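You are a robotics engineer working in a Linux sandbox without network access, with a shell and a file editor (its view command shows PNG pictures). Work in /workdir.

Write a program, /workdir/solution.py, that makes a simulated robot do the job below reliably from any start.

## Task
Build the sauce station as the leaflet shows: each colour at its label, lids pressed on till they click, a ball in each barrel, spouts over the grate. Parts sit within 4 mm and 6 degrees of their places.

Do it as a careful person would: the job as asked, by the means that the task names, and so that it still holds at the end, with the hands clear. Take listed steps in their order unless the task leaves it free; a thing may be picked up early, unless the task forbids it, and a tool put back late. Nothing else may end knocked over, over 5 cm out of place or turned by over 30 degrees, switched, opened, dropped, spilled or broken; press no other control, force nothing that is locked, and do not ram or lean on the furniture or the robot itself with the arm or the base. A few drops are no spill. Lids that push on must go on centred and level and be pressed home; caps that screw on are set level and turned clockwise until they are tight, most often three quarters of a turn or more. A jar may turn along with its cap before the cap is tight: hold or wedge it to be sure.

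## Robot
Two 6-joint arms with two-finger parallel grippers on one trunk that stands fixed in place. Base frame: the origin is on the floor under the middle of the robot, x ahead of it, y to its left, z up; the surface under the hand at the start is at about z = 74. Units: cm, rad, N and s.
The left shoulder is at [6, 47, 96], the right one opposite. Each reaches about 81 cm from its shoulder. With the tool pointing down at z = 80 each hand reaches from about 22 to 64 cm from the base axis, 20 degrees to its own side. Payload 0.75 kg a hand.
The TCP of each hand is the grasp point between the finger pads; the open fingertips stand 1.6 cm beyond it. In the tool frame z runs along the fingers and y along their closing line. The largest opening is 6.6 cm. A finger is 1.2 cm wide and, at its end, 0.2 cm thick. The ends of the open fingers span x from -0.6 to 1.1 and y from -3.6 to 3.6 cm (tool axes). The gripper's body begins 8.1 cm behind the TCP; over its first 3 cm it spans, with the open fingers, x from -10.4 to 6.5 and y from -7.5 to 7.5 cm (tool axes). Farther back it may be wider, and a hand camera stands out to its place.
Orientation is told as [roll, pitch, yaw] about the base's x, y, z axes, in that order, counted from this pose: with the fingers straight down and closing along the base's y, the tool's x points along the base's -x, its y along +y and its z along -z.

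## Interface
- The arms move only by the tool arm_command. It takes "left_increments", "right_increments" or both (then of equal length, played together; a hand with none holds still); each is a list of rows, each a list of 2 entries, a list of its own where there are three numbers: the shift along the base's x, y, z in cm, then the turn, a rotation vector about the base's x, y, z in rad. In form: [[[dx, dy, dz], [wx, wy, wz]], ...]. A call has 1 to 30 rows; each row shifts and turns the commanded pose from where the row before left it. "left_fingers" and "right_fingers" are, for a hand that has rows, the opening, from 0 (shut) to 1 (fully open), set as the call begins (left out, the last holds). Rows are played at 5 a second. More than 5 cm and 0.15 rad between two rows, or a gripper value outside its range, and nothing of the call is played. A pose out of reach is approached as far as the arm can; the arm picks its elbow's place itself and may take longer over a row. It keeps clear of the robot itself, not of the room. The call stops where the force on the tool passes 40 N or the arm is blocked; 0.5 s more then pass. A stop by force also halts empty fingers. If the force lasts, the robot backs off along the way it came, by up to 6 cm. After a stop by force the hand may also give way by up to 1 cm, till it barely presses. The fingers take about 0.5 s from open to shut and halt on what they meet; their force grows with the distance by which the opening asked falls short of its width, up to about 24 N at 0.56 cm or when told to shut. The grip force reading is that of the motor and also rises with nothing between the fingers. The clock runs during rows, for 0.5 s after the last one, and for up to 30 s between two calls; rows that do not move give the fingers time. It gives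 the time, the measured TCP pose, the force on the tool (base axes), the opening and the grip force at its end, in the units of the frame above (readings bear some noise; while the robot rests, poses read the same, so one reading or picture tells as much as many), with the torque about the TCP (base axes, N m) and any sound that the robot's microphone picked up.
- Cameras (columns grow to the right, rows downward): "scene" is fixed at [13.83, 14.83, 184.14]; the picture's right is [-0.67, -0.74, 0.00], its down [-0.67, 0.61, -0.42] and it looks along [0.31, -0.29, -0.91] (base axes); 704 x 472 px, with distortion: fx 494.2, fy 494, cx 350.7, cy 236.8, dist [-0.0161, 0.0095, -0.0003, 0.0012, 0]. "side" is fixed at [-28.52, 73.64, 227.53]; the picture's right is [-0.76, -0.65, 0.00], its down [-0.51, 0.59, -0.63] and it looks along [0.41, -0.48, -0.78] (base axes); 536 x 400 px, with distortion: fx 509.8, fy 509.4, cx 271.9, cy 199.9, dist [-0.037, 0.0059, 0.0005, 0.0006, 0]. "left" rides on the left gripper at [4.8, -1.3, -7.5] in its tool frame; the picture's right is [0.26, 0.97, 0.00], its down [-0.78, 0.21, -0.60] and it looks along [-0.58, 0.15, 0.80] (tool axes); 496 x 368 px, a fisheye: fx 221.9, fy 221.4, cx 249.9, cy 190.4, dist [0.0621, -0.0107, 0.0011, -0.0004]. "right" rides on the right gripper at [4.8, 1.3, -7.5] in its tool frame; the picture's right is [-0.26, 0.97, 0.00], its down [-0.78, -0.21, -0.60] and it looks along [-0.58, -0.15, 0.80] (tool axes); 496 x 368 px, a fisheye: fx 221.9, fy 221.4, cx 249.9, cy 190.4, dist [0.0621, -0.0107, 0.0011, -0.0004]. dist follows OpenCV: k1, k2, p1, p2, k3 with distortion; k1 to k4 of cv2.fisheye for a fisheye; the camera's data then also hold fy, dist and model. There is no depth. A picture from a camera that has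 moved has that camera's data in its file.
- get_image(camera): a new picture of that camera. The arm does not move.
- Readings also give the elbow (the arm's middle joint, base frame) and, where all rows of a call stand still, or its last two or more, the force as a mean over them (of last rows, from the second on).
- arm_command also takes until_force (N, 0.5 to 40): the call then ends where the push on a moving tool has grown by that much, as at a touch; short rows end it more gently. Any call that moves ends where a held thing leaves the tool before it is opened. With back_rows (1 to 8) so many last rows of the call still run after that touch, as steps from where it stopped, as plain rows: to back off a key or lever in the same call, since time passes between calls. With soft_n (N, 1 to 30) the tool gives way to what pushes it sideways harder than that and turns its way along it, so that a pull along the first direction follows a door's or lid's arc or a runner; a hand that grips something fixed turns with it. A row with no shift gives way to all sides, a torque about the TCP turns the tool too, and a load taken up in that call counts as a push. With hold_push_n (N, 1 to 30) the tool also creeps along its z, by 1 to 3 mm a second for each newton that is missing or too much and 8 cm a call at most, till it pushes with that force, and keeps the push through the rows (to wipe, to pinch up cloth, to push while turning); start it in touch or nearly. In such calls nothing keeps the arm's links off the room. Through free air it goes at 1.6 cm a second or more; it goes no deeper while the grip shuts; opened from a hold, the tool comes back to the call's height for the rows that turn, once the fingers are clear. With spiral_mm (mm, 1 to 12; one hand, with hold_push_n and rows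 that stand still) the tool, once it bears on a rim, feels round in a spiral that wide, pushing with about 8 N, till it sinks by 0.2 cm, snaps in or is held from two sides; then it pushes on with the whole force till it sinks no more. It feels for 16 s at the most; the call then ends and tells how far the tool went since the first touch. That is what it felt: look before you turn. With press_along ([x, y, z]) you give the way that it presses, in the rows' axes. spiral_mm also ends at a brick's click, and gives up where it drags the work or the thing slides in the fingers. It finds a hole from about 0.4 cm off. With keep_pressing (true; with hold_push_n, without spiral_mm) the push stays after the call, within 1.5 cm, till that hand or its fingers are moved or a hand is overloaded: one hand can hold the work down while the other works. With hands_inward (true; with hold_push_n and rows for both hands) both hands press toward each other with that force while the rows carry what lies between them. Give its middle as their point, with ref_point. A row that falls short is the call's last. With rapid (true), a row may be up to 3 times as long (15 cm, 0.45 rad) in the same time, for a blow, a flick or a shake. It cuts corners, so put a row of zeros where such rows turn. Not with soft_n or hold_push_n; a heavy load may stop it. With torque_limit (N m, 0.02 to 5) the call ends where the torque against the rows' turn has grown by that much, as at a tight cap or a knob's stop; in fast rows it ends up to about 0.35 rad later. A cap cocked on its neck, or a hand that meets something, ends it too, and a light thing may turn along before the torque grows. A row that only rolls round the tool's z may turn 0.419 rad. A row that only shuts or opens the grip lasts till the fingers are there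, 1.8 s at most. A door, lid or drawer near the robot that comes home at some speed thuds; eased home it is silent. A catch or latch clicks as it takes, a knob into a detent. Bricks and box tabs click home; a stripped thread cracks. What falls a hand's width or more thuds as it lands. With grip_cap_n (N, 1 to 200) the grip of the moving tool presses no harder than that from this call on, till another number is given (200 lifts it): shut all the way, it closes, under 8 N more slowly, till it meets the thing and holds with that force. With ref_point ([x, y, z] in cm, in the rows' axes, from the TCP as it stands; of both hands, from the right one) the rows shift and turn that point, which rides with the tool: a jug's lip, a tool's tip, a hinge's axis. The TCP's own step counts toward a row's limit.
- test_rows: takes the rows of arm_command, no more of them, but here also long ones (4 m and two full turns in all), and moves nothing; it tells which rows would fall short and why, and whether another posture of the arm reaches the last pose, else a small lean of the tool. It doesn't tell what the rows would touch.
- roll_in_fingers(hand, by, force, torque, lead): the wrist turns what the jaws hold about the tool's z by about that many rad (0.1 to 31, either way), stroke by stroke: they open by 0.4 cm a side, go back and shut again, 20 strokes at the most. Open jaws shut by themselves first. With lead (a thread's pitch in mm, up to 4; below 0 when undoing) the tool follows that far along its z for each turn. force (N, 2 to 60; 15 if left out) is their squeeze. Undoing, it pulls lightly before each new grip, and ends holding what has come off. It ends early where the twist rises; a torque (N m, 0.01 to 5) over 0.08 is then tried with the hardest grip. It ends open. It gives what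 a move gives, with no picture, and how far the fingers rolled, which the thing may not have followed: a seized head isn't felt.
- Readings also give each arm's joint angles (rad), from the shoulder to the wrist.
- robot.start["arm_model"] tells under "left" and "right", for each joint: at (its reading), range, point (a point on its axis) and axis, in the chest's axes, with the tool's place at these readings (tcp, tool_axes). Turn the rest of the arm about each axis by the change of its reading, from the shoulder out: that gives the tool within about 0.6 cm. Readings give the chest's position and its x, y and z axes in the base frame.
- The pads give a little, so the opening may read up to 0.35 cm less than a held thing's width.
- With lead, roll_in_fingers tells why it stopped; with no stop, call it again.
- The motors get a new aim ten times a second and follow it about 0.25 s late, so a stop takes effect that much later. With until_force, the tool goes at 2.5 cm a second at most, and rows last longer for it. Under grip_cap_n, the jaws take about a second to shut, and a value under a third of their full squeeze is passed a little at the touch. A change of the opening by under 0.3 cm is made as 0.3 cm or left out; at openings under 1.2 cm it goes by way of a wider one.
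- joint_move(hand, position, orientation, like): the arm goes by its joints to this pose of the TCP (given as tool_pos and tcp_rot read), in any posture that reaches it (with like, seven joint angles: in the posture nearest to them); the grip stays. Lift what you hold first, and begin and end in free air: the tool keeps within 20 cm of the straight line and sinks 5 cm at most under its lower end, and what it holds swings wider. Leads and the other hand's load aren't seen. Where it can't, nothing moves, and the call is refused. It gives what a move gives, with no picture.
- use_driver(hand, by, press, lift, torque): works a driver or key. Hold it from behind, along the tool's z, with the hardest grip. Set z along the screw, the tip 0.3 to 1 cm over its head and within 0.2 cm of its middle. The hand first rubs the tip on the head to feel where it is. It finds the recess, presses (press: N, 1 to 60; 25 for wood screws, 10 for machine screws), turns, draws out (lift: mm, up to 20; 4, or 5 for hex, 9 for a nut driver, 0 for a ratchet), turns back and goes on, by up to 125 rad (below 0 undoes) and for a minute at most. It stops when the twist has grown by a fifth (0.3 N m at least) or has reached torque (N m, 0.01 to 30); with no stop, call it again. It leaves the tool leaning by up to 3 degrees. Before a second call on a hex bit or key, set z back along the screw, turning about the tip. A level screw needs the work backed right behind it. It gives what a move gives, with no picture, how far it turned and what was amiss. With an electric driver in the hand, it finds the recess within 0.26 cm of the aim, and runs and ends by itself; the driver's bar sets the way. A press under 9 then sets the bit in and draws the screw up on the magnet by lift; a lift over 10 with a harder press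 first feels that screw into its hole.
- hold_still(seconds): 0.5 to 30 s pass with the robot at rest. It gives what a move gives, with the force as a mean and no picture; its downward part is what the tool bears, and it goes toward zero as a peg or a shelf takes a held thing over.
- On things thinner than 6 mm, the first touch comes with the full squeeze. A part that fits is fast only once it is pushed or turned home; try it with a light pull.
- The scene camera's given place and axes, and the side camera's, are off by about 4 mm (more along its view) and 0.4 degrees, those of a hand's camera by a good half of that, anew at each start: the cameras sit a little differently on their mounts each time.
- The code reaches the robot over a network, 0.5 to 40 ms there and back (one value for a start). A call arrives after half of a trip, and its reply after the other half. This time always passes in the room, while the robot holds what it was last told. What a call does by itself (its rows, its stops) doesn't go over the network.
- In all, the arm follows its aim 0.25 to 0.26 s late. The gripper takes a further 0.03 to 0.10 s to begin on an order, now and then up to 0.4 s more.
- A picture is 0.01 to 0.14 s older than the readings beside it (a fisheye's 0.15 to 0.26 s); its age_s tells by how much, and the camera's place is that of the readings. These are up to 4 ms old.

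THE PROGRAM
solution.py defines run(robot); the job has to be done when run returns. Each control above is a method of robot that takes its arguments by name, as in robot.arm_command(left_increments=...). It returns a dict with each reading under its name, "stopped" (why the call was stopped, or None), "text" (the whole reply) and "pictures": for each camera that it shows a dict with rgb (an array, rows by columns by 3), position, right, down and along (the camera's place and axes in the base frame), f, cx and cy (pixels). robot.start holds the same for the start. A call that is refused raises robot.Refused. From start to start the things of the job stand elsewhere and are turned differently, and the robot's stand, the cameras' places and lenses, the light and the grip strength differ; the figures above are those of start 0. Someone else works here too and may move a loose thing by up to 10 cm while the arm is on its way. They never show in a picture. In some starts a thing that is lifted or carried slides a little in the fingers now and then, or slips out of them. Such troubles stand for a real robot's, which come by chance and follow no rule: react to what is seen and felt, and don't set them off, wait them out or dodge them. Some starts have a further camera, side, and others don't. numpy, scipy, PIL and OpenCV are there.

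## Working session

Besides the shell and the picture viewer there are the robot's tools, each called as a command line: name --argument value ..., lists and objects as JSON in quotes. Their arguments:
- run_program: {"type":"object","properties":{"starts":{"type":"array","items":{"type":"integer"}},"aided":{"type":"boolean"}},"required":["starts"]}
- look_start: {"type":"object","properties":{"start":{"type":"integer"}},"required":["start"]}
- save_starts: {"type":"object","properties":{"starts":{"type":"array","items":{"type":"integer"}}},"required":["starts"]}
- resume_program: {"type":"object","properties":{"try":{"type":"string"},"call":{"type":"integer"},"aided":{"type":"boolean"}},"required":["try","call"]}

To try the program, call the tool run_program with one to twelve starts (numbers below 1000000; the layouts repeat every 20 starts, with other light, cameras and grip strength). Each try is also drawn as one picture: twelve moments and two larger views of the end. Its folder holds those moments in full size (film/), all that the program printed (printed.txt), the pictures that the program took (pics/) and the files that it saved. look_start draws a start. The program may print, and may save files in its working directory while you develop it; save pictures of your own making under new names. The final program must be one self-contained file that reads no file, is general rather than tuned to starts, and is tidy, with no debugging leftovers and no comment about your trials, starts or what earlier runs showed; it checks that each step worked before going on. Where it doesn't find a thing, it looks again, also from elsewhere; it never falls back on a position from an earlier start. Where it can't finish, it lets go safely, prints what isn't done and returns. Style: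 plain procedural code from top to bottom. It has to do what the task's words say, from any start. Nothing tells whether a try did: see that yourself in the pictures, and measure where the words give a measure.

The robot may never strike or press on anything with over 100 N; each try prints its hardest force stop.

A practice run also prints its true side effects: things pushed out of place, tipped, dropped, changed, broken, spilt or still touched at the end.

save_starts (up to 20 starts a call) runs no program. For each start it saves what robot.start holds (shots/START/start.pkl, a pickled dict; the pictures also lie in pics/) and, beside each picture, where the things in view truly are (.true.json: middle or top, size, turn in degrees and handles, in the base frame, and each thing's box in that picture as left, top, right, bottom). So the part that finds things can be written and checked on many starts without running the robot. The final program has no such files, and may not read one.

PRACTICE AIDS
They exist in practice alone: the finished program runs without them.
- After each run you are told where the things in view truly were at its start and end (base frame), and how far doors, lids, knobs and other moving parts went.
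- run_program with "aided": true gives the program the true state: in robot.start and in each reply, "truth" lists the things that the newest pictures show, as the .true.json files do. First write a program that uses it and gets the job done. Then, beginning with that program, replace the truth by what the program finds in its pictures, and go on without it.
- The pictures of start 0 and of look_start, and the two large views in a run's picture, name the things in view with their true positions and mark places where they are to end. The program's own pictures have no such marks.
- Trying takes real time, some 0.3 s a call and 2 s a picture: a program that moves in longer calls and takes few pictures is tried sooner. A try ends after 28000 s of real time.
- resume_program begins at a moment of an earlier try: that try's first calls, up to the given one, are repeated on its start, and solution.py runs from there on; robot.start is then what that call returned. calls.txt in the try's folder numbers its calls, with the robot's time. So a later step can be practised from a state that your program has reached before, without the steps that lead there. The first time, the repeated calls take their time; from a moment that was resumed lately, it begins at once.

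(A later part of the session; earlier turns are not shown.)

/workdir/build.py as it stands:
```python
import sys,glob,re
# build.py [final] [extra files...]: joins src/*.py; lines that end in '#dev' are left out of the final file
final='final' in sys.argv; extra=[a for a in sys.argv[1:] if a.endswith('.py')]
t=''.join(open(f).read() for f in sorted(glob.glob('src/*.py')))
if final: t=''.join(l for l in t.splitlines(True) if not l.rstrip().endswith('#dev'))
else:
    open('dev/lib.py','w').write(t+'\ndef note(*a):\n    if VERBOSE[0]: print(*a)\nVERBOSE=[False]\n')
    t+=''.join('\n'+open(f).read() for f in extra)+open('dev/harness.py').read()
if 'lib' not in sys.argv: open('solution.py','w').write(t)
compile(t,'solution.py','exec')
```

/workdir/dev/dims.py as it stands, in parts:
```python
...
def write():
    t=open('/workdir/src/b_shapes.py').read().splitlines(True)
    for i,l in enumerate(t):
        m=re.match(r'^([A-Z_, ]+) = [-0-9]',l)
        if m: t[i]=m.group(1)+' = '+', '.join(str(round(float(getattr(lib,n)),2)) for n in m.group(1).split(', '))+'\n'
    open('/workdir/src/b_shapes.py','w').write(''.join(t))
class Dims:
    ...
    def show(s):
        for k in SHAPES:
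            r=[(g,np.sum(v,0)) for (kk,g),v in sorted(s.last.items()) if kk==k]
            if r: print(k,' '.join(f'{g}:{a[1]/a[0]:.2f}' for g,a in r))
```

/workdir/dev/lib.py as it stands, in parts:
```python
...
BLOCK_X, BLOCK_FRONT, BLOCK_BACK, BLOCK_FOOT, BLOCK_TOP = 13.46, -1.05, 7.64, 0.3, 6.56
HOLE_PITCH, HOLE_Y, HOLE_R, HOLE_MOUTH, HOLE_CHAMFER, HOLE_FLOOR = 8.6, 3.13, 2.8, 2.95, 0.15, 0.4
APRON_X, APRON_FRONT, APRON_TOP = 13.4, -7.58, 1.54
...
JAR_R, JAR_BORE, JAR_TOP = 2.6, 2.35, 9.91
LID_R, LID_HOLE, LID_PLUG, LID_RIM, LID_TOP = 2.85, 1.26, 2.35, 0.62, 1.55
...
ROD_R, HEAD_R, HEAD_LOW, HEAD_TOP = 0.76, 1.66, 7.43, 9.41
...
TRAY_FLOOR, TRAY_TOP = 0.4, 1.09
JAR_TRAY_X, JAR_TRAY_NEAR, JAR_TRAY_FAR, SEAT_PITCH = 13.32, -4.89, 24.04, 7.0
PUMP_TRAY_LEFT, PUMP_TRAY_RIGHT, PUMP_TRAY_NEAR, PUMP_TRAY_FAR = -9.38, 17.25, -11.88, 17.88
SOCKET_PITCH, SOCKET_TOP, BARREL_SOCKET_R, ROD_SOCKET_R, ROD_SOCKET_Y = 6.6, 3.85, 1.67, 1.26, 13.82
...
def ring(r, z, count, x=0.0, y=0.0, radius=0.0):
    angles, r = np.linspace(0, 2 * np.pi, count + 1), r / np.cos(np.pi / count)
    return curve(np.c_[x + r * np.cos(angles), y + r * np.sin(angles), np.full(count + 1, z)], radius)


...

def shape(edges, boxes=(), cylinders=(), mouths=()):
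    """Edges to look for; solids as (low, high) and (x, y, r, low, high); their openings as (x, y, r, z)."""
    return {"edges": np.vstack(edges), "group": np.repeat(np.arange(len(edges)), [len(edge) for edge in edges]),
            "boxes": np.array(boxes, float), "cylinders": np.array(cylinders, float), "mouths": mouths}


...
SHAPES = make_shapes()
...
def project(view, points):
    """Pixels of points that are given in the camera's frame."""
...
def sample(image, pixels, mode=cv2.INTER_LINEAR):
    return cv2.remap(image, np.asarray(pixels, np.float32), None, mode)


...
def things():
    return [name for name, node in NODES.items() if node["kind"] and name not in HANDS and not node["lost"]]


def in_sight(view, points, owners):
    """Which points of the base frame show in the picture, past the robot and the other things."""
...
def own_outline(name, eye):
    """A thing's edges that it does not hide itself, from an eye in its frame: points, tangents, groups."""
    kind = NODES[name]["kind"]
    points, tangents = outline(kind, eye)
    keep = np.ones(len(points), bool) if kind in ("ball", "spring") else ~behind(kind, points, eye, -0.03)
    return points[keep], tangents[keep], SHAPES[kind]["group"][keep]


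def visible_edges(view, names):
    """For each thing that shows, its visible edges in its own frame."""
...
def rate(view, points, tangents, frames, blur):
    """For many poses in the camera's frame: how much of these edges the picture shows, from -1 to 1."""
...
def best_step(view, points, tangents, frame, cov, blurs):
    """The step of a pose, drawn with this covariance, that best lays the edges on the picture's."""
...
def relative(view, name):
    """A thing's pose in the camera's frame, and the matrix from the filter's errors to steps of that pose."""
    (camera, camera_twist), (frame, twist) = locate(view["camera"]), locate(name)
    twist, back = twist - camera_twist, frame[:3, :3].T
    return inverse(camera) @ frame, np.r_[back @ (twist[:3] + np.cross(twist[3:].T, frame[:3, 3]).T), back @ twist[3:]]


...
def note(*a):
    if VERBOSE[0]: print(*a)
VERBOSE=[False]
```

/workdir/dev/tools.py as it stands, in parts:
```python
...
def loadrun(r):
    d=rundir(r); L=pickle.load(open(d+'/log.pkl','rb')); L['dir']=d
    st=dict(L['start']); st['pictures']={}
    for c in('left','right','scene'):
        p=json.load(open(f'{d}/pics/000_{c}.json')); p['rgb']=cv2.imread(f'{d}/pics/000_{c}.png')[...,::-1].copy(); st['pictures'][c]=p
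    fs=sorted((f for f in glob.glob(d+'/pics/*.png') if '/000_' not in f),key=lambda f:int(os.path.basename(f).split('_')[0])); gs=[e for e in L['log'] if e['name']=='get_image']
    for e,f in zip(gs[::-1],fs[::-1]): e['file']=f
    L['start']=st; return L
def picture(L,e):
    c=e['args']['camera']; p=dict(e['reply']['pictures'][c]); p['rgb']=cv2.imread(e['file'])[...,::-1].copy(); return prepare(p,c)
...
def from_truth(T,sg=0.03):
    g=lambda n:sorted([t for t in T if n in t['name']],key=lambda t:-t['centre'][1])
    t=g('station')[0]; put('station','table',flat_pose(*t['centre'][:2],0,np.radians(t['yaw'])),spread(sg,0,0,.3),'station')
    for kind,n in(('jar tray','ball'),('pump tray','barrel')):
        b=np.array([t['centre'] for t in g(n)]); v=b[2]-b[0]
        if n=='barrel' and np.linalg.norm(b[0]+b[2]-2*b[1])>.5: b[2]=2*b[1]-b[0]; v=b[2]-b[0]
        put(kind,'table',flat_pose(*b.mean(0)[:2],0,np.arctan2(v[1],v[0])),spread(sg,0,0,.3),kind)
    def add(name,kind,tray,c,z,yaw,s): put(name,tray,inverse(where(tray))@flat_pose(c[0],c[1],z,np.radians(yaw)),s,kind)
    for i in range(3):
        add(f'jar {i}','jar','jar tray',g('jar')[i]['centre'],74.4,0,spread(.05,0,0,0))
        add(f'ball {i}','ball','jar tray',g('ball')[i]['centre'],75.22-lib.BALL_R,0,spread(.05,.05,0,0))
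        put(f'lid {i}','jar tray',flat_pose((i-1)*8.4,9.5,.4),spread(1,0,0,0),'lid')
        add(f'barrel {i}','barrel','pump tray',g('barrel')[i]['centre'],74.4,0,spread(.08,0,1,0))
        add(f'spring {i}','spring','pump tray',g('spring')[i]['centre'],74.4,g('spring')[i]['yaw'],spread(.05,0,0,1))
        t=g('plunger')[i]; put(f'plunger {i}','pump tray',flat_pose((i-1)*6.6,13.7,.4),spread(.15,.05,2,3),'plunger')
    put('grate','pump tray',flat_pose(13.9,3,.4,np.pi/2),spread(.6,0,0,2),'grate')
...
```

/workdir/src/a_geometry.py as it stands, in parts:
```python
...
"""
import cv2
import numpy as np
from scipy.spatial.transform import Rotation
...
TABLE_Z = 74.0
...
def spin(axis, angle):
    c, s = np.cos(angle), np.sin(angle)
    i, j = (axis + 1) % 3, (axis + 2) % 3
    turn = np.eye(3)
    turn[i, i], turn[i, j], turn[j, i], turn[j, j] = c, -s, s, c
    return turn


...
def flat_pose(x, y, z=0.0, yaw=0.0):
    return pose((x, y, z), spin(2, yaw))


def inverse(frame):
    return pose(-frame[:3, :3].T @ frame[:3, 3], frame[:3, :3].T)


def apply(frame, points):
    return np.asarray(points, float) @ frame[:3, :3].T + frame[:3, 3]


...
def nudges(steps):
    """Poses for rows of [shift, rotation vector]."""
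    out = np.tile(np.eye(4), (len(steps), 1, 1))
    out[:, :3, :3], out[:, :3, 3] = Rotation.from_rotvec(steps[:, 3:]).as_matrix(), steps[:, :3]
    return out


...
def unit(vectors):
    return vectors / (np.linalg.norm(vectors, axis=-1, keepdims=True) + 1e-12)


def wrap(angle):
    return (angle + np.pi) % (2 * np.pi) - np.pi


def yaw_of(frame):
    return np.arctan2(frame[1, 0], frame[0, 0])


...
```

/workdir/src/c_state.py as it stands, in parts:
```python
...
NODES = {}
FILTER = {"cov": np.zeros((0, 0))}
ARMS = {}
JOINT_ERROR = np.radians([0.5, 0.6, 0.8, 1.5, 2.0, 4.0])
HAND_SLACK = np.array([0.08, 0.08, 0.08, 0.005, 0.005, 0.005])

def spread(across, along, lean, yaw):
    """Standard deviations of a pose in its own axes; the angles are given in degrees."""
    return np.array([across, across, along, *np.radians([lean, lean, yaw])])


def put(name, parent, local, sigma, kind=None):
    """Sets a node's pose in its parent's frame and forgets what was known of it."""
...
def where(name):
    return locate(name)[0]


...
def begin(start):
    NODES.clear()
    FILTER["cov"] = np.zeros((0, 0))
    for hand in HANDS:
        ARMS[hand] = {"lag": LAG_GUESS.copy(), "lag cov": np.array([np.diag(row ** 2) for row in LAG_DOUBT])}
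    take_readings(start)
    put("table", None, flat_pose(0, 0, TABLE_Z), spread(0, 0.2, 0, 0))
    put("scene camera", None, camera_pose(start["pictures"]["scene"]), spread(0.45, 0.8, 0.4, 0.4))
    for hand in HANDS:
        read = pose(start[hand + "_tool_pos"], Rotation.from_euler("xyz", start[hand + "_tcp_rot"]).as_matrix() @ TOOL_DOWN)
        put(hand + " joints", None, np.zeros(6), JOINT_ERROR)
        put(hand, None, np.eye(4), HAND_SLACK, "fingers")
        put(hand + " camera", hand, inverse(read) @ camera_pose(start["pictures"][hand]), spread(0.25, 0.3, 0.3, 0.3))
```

View /workdir/tmp/a.png

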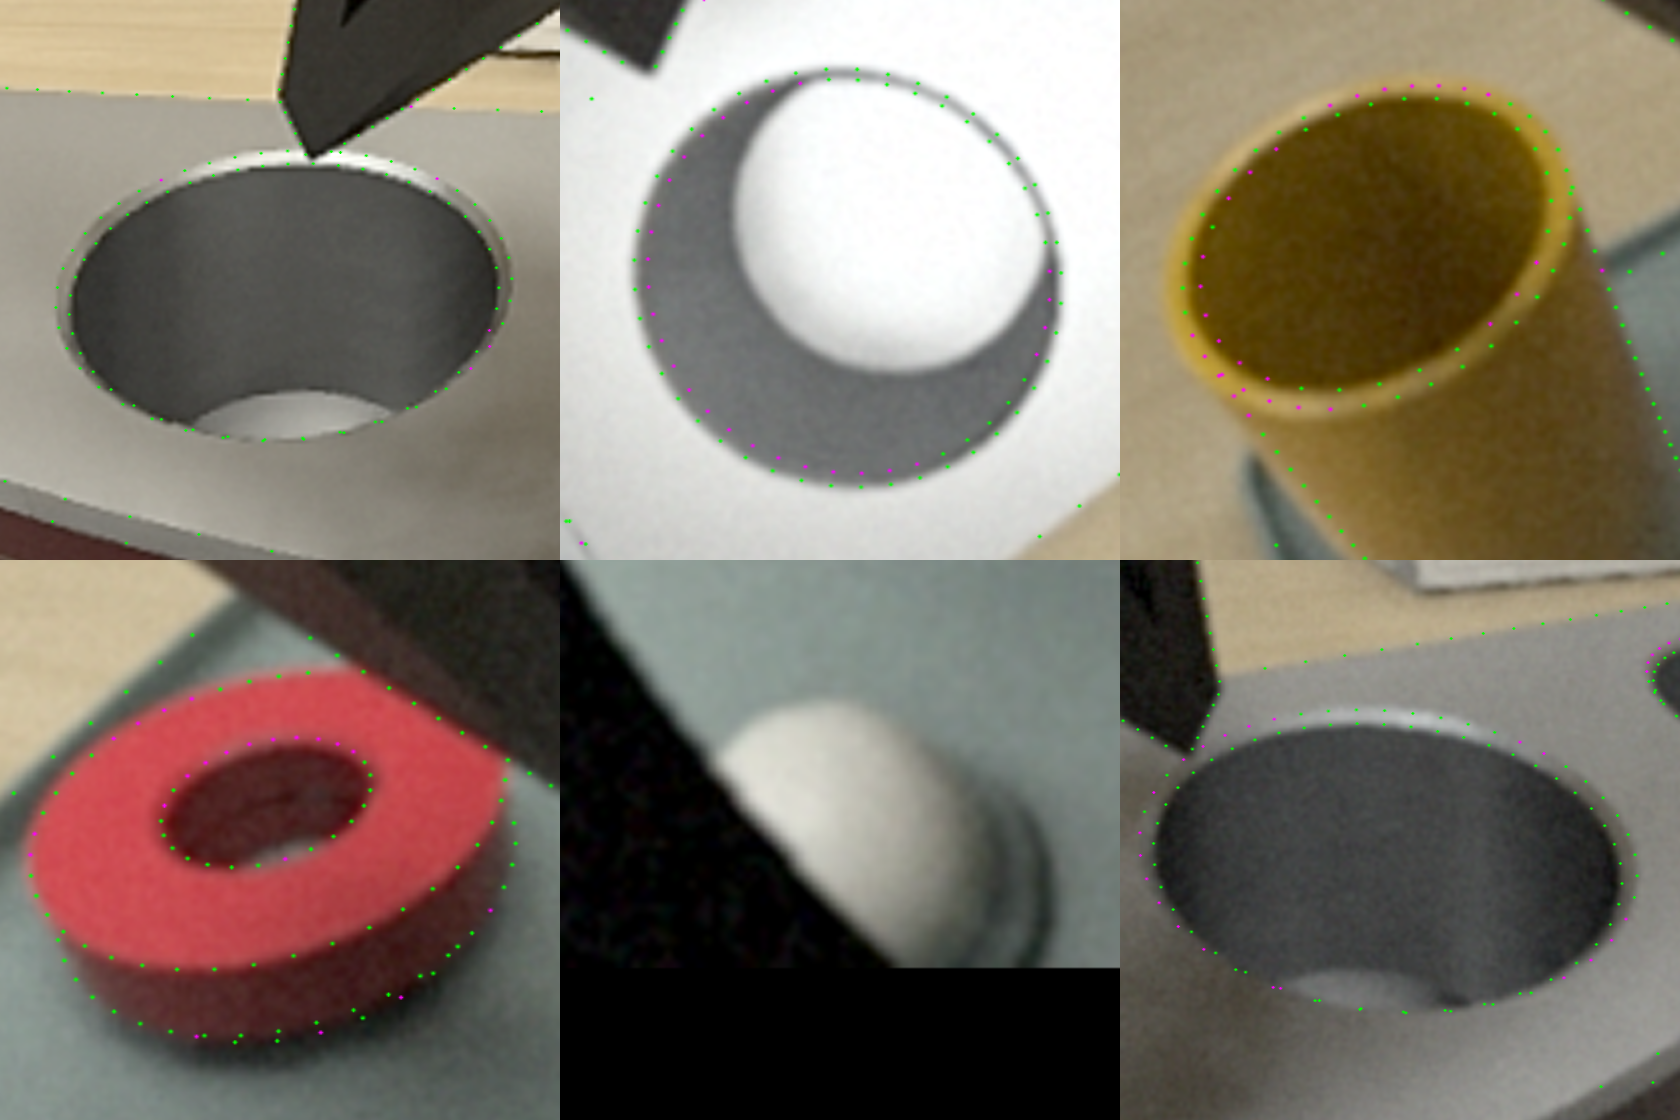

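```bash
cd /workdir; cat > src/f_search.py <<'E'


# ---------------------------------------------------------------- finding things

COLOURS = {"brown": (0.2, 0.1), "yellow": (0.13, 0.3), "red": (0.5, -0.03)}
STANDING = {"station": spread(0.4, 0, 0, 2), "jar tray": spread(0.4, 0, 0, 2), "pump tray": spread(0.4, 0, 0, 2),
            "grate": spread(0.3, 0.03, 0.1, 1.5), "jar": spread(0.3, 0.03, 0.2, 0), "lid": spread(0.3, 0.03, 0.3, 0),
            "barrel": spread(0.2, 0.03, 1.5, 0), "ball": spread(0.2, 0.1, 0, 0), "spring": spread(0.2, 0.04, 1, 15),
            "plunger": spread(0.2, 0.05, 2, 4)}
YAW_STEPS = {"station": np.arange(0, 360, 8), "jar tray": np.arange(-120, -59, 5), "pump tray": np.arange(-120, -59, 5),
             "grate": np.arange(0, 180, 6), "plunger": np.arange(0, 360, 15), "spring": np.arange(0, 360, 90)}


def distance_to(kind, points):
    """How far points, given in a shape's frame, lie outside its solids."""
    distance = np.full(points.shape[:-1], 99.0)
    for low, high in SHAPES[kind]["boxes"]:
        out = np.maximum(low - points, points - high)
        distance = np.minimum(distance, np.linalg.norm(np.maximum(out, 0), axis=-1) + np.minimum(out.max(-1), 0))
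    for x, y, r, low, high in SHAPES[kind]["cylinders"]:
        wide, tall = np.hypot(points[..., 0] - x, points[..., 1] - y) - r, np.maximum(low - points[..., 2], points[..., 2] - high)
        distance = np.minimum(distance, np.hypot(np.maximum(wide, 0), np.maximum(tall, 0)) + np.minimum(np.maximum(wide, tall), 0))
    return distance


def middle_of(kind):
    return SHAPES[kind]["edges"][:, :3].mean(0)


def ground(places):
    """The height of the table, tray or station under each place."""
    heights = np.zeros(len(places))
    for name, low, high, height in (
            ("jar tray", (-JAR_TRAY_X, JAR_TRAY_NEAR), (JAR_TRAY_X, JAR_TRAY_FAR), TRAY_FLOOR),
            ("pump tray", (PUMP_TRAY_LEFT, PUMP_TRAY_NEAR), (PUMP_TRAY_RIGHT, PUMP_TRAY_FAR), TRAY_FLOOR),
            ("station", (-APRON_X, APRON_FRONT), (APRON_X, BLOCK_FRONT), APRON_TOP),
            ("station", (-BLOCK_X, BLOCK_FRONT), (BLOCK_X, BLOCK_BACK), BLOCK_TOP)):
        local = apply(inverse(where(name)), np.c_[places[:, :2], heights])[:, :2]
        heights[((local > low) & (local < high)).all(1)] = height
    return heights + where("table")[2, 3]


def resting_poses(name, centre, reach, step):
    """Poses in which a thing may stand round a place, clear of the other things."""
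    kind = NODES[name]["kind"]
    grid = np.dstack(np.meshgrid(*[np.arange(-reach, reach + step, step)] * 2)).reshape(-1, 2)
    places = grid[np.linalg.norm(grid, axis=1) <= reach] + centre[:2]
    part = kind in GRIPS
    places = np.c_[places, ground(places) if part else np.full(len(places), where("table")[2, 3])]
    for other in things() if part else ():
        if other != name and NODES[other]["kind"] in GRIPS and NODES[other].get("sure"):
            middles = apply(inverse(where(other)), places + (0, 0, middle_of(kind)[2]))
            places = places[distance_to(NODES[other]["kind"], middles) > 0.5]
    frames = np.repeat([flat_pose(0, 0, 0, yaw) for yaw in np.radians(YAW_STEPS.get(kind, [0]))], len(places), 0)
    frames[:, :3, 3] = np.tile(places, (len(frames) // max(len(places), 1), 1))
    return frames


def scan(view, name, frames, blur, count):
    """The most promising of many poses, at least a little apart."""
    camera = where(view["camera"])
    eyes = np.einsum("nji,nj->ni", frames[:, :3, :3], camera[:3, 3] - frames[:, :3, 3])
    _, sides = np.unique(np.round(unit(eyes) * 5) @ (1, 20, 400), return_inverse=True)
    scores = np.zeros(len(frames))
    for side in range(sides.max() + 1):
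        points, tangents, _ = own_outline(name, eyes[sides == side].mean(0))
        skip = 1 + len(points) // 90
        scores[sides == side] = rate(view, points[::skip], tangents[::skip] * skip, inverse(camera) @ frames[sides == side], blur)
    scores[(frames[:, :3, 3] - camera[:3, 3]) @ camera[:3, 2] < 3] = -1
    best = []
    while len(best) < count and scores.max() > 0.05:
        best.append(frames[scores.argmax()])
        scores[(np.linalg.norm(frames[:, :3, 3] - best[-1][:3, 3], axis=1) < 1.3)
               & (np.einsum("nij,ij->n", frames[:, :3, :3], best[-1][:3, :3]) > 2.7)] = -1
    return best


def match(view, name):
    """How well the picture shows a thing where it is believed to be; None if too little of it could show."""
    edges = visible_edges(view, [name]).get(name)
    frame = relative(view, name)[0]
    if edges is None or len(edges[0]) < 0.3 * len(own_outline(name, inverse(frame)[:3, 3])[0]):
        return None
    return float(rate(view, *edges[:2], frame[None], 1.3)[0])


def search(view, name, centre, reach, least):
    """Looks for a thing round a place, and moves it there in the filter if it is found."""
    node, kind = NODES[name], NODES[name]["kind"]
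    before = dict(node)
    scale = view["f"] / np.linalg.norm(where(view["camera"])[:3, 3] - centre)
    step = max(0.45, 4.0 / scale) * (1 if kind in GRIPS else 1.5)
    frames, results = resting_poses(name, centre, reach, step), []
    node.update(parent=None, lost=False)
    for frame in scan(view, name, frames, 2.5 if step * scale < 6 else 4, 10):
        node["pose"] = frame
        sigma = STANDING[kind] * [step / 0.5, step / 0.5, 1, 1, 1, 2]
        for blurs in ((2.5, 2.5, 1.5), (1.5, 1.3)):
            edges = visible_edges(view, [name]).get(name)
            if edges:
                node["pose"] = node["pose"] @ nudges(best_step(view, *edges[:2], relative(view, name)[0], np.diag(sigma ** 2), blurs)[None])[0]
            sigma = sigma / 2
        results.append((match(view, name) or 0, node["pose"]))
    node.update(before)
    score, frame = max(results, key=lambda result: result[0], default=(0, None))
    note("search", name, view["camera"], np.array(sorted([r[0] for r in results])[::-1][:4]), None if frame is None else frame[:3, 3])  #dev
    if score > least:
        put(name, "table", inverse(where("table")) @ frame, STANDING[kind])
    return score > least


def hue(view, name, points):
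    """Redness and yellowness of those points of a thing that show; None if too few do."""
    points = apply(where(name), points)
    points = points[in_sight(view, points, np.full(len(points), name))]
    if len(points) < 5:
        return None
    red, green, blue = np.median(sample(view["rgb"], project(view, apply(inverse(where(view["camera"])), points))[None])[0], 0)
    return np.array([red - green, green - blue]) / (red + green + blue + 15)


def note_hues(view):
    """Collects the colours of the jars, lids, plungers and labels that the picture shows."""
    for name, (found, _) in view["report"].items():
        kind, eye = NODES[name]["kind"], inverse(relative(view, name)[0])[:3, 3]
        spots = {}
        if kind == "jar":
            spots[name] = [(*(JAR_R * spin(2, angle) @ unit(eye * (1, 1, 0)))[:2], z) for angle in (-0.6, 0, 0.6) for z in (7, 7.7, 8.4, 9.1)]
        elif kind in ("lid", "plunger"):
            spots[name] = ring(2.05, LID_TOP, 16)[:, :3] if kind == "lid" else ring(0.9, HEAD_TOP, 12)[:, :3]
        elif kind == "station" and unit(eye)[1] < -0.25:
            spots = {f"label {i}": [((i - 1) * HOLE_PITCH + x, BLOCK_FRONT, z) for x in np.linspace(-2.6, 2.6, 6) for z in (4.1, 5.4)]
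                     for i in range(3)}
        for key, points in spots.items():
            seen = hue(view, name, points) if found > 0.55 else None
            if seen is not None:
                HUES.setdefault(key, []).append(seen)


def by_colour(kind):
    """Which of three things has which colour, whatever the camera's cast."""
    names = [f"{kind} {i}" for i in range(3)]
    hues = np.array([np.median(HUES[name], 0) for name in names])
    order = min(permutations(range(3)), key=lambda order: np.var(hues[list(order)] - list(COLOURS.values()), axis=0).sum())
    return {colour: names[i] for colour, i in zip(COLOURS, order)}


def lay_out_kit():
    """The first guess for each part is the place that its tray has for it."""
    for i, side in enumerate((-1, 0, 1)):
        for kind, tray, x, y, lift in (
                ("ball", "jar tray", side * SEAT_PITCH, 0, 0.15), ("lid", "jar tray", side * 8.4, 9.5, 0), ("jar", "jar tray", side * 8.7, 19, 0),
                ("spring", "pump tray", 0.3 + side * 6.4, -7.5, 0), ("barrel", "pump tray", side * SOCKET_PITCH, 0, 0),
                ("plunger", "pump tray", side * SOCKET_PITCH, ROD_SOCKET_Y, 0)):
            put(f"{kind} {i}", tray, flat_pose(x, y, TRAY_FLOOR + lift), STANDING[kind], kind)
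    put("grate", "pump tray", flat_pose(13.9, 3, TRAY_FLOOR, np.pi / 2), STANDING["grate"], "grate")


def find_furniture(view):
    """Finds the two trays and the station in a picture of the scene camera."""
    for name, centre, reach in (("jar tray", (38, 22), 24), ("pump tray", (45, -34), 24), ("station", (48, -4), 26)):
        put(name, "table", flat_pose(*centre), STANDING[name], name)
        NODES[name]["lost"] = True
        if not search(view, name, np.array([*centre, TABLE_Z]), reach, 0.3):
            return False
    return True
E
python - <<'E'
s=open('src/a_geometry.py').read()
s=s.replace("import cv2\n","from itertools import permutations\n\nimport cv2\n"); open('src/a_geometry.py','w').write(s)
s=open('src/c_state.py').read()
s=s.replace("ARMS = {}\n","ARMS = {}\nHUES = {}\n").replace("    NODES.clear()\n","    NODES.clear()\n    HUES.clear()\n"); open('src/c_state.py','w').write(s)
E
cat > src/g_grip.py <<'E'
GRIPS = dict.fromkeys("grate jar lid barrel ball spring plunger".split())
E
python build.py lib; cat > tmp/t11.py <<'E'
from tools import *
lib.VERBOSE[0]=True
for d in sorted(glob.glob('runs/00[78]_start*')):
    L=loadrun(d); begin(L['start']); e=[e for e in L['log'] if e['name']=='get_image'][0]; ARMS.update(e['state']['ARMS']); v=picture(L,e); t=time.time()
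    ok=find_furniture(v); A={n:where(n) for n in('jar tray','pump tray','station') if n in NODES}; from_truth(e['reply']['truth'])
    print(d,ok,round(time.time()-t,1),[np.r_[A[n][:2,3]-where(n)[:2,3],np.degrees(wrap(yaw_of(A[n])-yaw_of(where(n))))] for n in A])
E
./py tmp/t11.py
```

```text
search jar tray scene camera [0.77 0.77 0.77 0.77] [42.01 21.32 74.  ]
search pump tray scene camera [0.6 0.6 0.6 0.6] [ 50.02 -33.54  74.  ]
search station scene camera [0.84 0.84 0.84 0.84] [55.48 -8.23 74.  ]
runs/007_start2 True 2.2 [array([ 2.21,  0.12, -0.27]), array([ 1.26,  0.36, -0.4 ]), array([ 1.48,  0.27, -0.43])]
search jar tray scene camera [0.92 0.92 0.92 0.92] [48.21 25.99 74.  ]
search pump tray scene camera [0.68 0.68 0.68 0.68] [ 55.1  -28.18  74.  ]
search station scene camera [0.88 0.88 0.88 0.88] [57.11 -2.97 74.  ]
runs/007_start5 True 1.5 [array([ 0.58, -0.61, -0.05]), array([-0.14, -0.08,  0.03]), array([-0.09, -0.37,  0.05])]
search jar tray scene camera [0.72 0.72 0.72 0.72] [41.43 26.7  74.  ]
search pump tray scene camera [0.65 0.65 0.65 0.65] [ 44.41 -31.19  74.  ]
search station scene camera [0.77 0.77 0.77 0.77] [52.97 -4.29 74.  ]
runs/008_start23 True 2.5 [array([-0.07, -0.4 ,  0.28]), array([-0.56, -0.09, -0.24]), array([-0.53, -0.29,  0.08])]
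search jar tray scene camera [0.87 0.87 0.87 0.87] [41.67 20.59 74.  ]
search pump tray scene camera [0.61 0.61 0.61 0.61] [ 49.11 -37.74  74.  ]
search station scene camera [0.82 0.82 0.82 0.82] [ 49.02 -10.32  74.  ]
runs/008_start26 True 1.7 [array([ 0.94, -1.48,  0.26]), array([ 0.25, -1.01, -0.39]), array([ 0.32, -1.22, -0.47])]
search jar tray scene camera [0.97 0.97 0.97 0.97] [34.61 25.98 74.  ]
search pump tray scene camera [0.65 0.65 0.65 0.65] [ 45.63 -30.88  74.  ]
search station scene camera [0.87 0.87 0.87 0.87] [49.69 -3.64 74.  ]
runs/008_start27 True 2.2 [array([-0.19, -0.22,  0.2 ]), array([-0.47,  0.62,  0.26]), array([-0.51,  0.06,  0.38])]
search jar tray scene camera [0.82 0.82 0.82 0.82] [32.77 15.62 74.  ]
search pump tray scene camera [0.57 0.57 0.57 0.57] [ 39.83 -39.97  74.  ]
search station scene camera [0.79 0.79 0.79 0.79] [ 41.71 -14.58  74.  ]
runs/008_start29 True 2.3 [array([ 0.04, -0.88,  0.09]), array([-0.17, -0.27, -0.08]), array([-0.19, -0.38,  0.68])]
search jar tray scene camera [0.88 0.88 0.88 0.88] [38.26 25.39 74.  ]
search pump tray scene camera [0.65 0.65 0.65 0.65] [ 42.5  -33.45  74.  ]
search station scene camera [0.85 0.85 0.85 0.85] [41.89 -4.09 74.  ]
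runs/008_start31 True 1.8 [array([ 0.93, -0.71,  0.58]), array([ 0.87, -0.28,  0.38]), array([ 0.59, -0.39,  0.84])]
search jar tray scene camera [1.04 1.04 1.04 1.04] [31.85 16.42 74.  ]
search pump tray scene camera [0.64 0.64 0.63 0.63] [ 35.95 -41.63  74.  ]
search station scene camera [0.85 0.85 0.64 0.64] [ 42.41 -16.1   74.  ]
runs/008_start33 True 1.6 [array([0.38, 1.02, 0.17]), array([0.05, 1.17, 0.06]), array([0.11, 1.  , 0.71])]
search jar tray scene camera [0.94 0.94 0.93 0.93] [36.01 27.24 74.  ]
search pump tray scene camera [0.6 0.6 0.6 0.6] [ 45.12 -29.07  74.  ]
search station scene camera [0.79 0.79 0.79 0.79] [51.41  3.75 74.  ]
runs/008_start36 True 1.5 [array([0.35, 1.11, 0.18]), array([-0.28,  1.73, -0.16]), array([-0.19,  1.25,  0.19])]
search jar tray scene camera [1.04 1.04 1.04 1.04] [30.76 21.52 74.  ]
search pump tray scene camera [0.65 0.65 0.65 0.65] [ 38.35 -35.32  74.  ]
search station scene camera [0.73 0.73 0.73 0.73] [45.59 -6.93 74.  ]
runs/008_start38 True 1.5 [array([0.96, 0.32, 0.19]), array([ 0.35,  1.38, -0.43]), array([0.39, 0.67, 0.27])]
```

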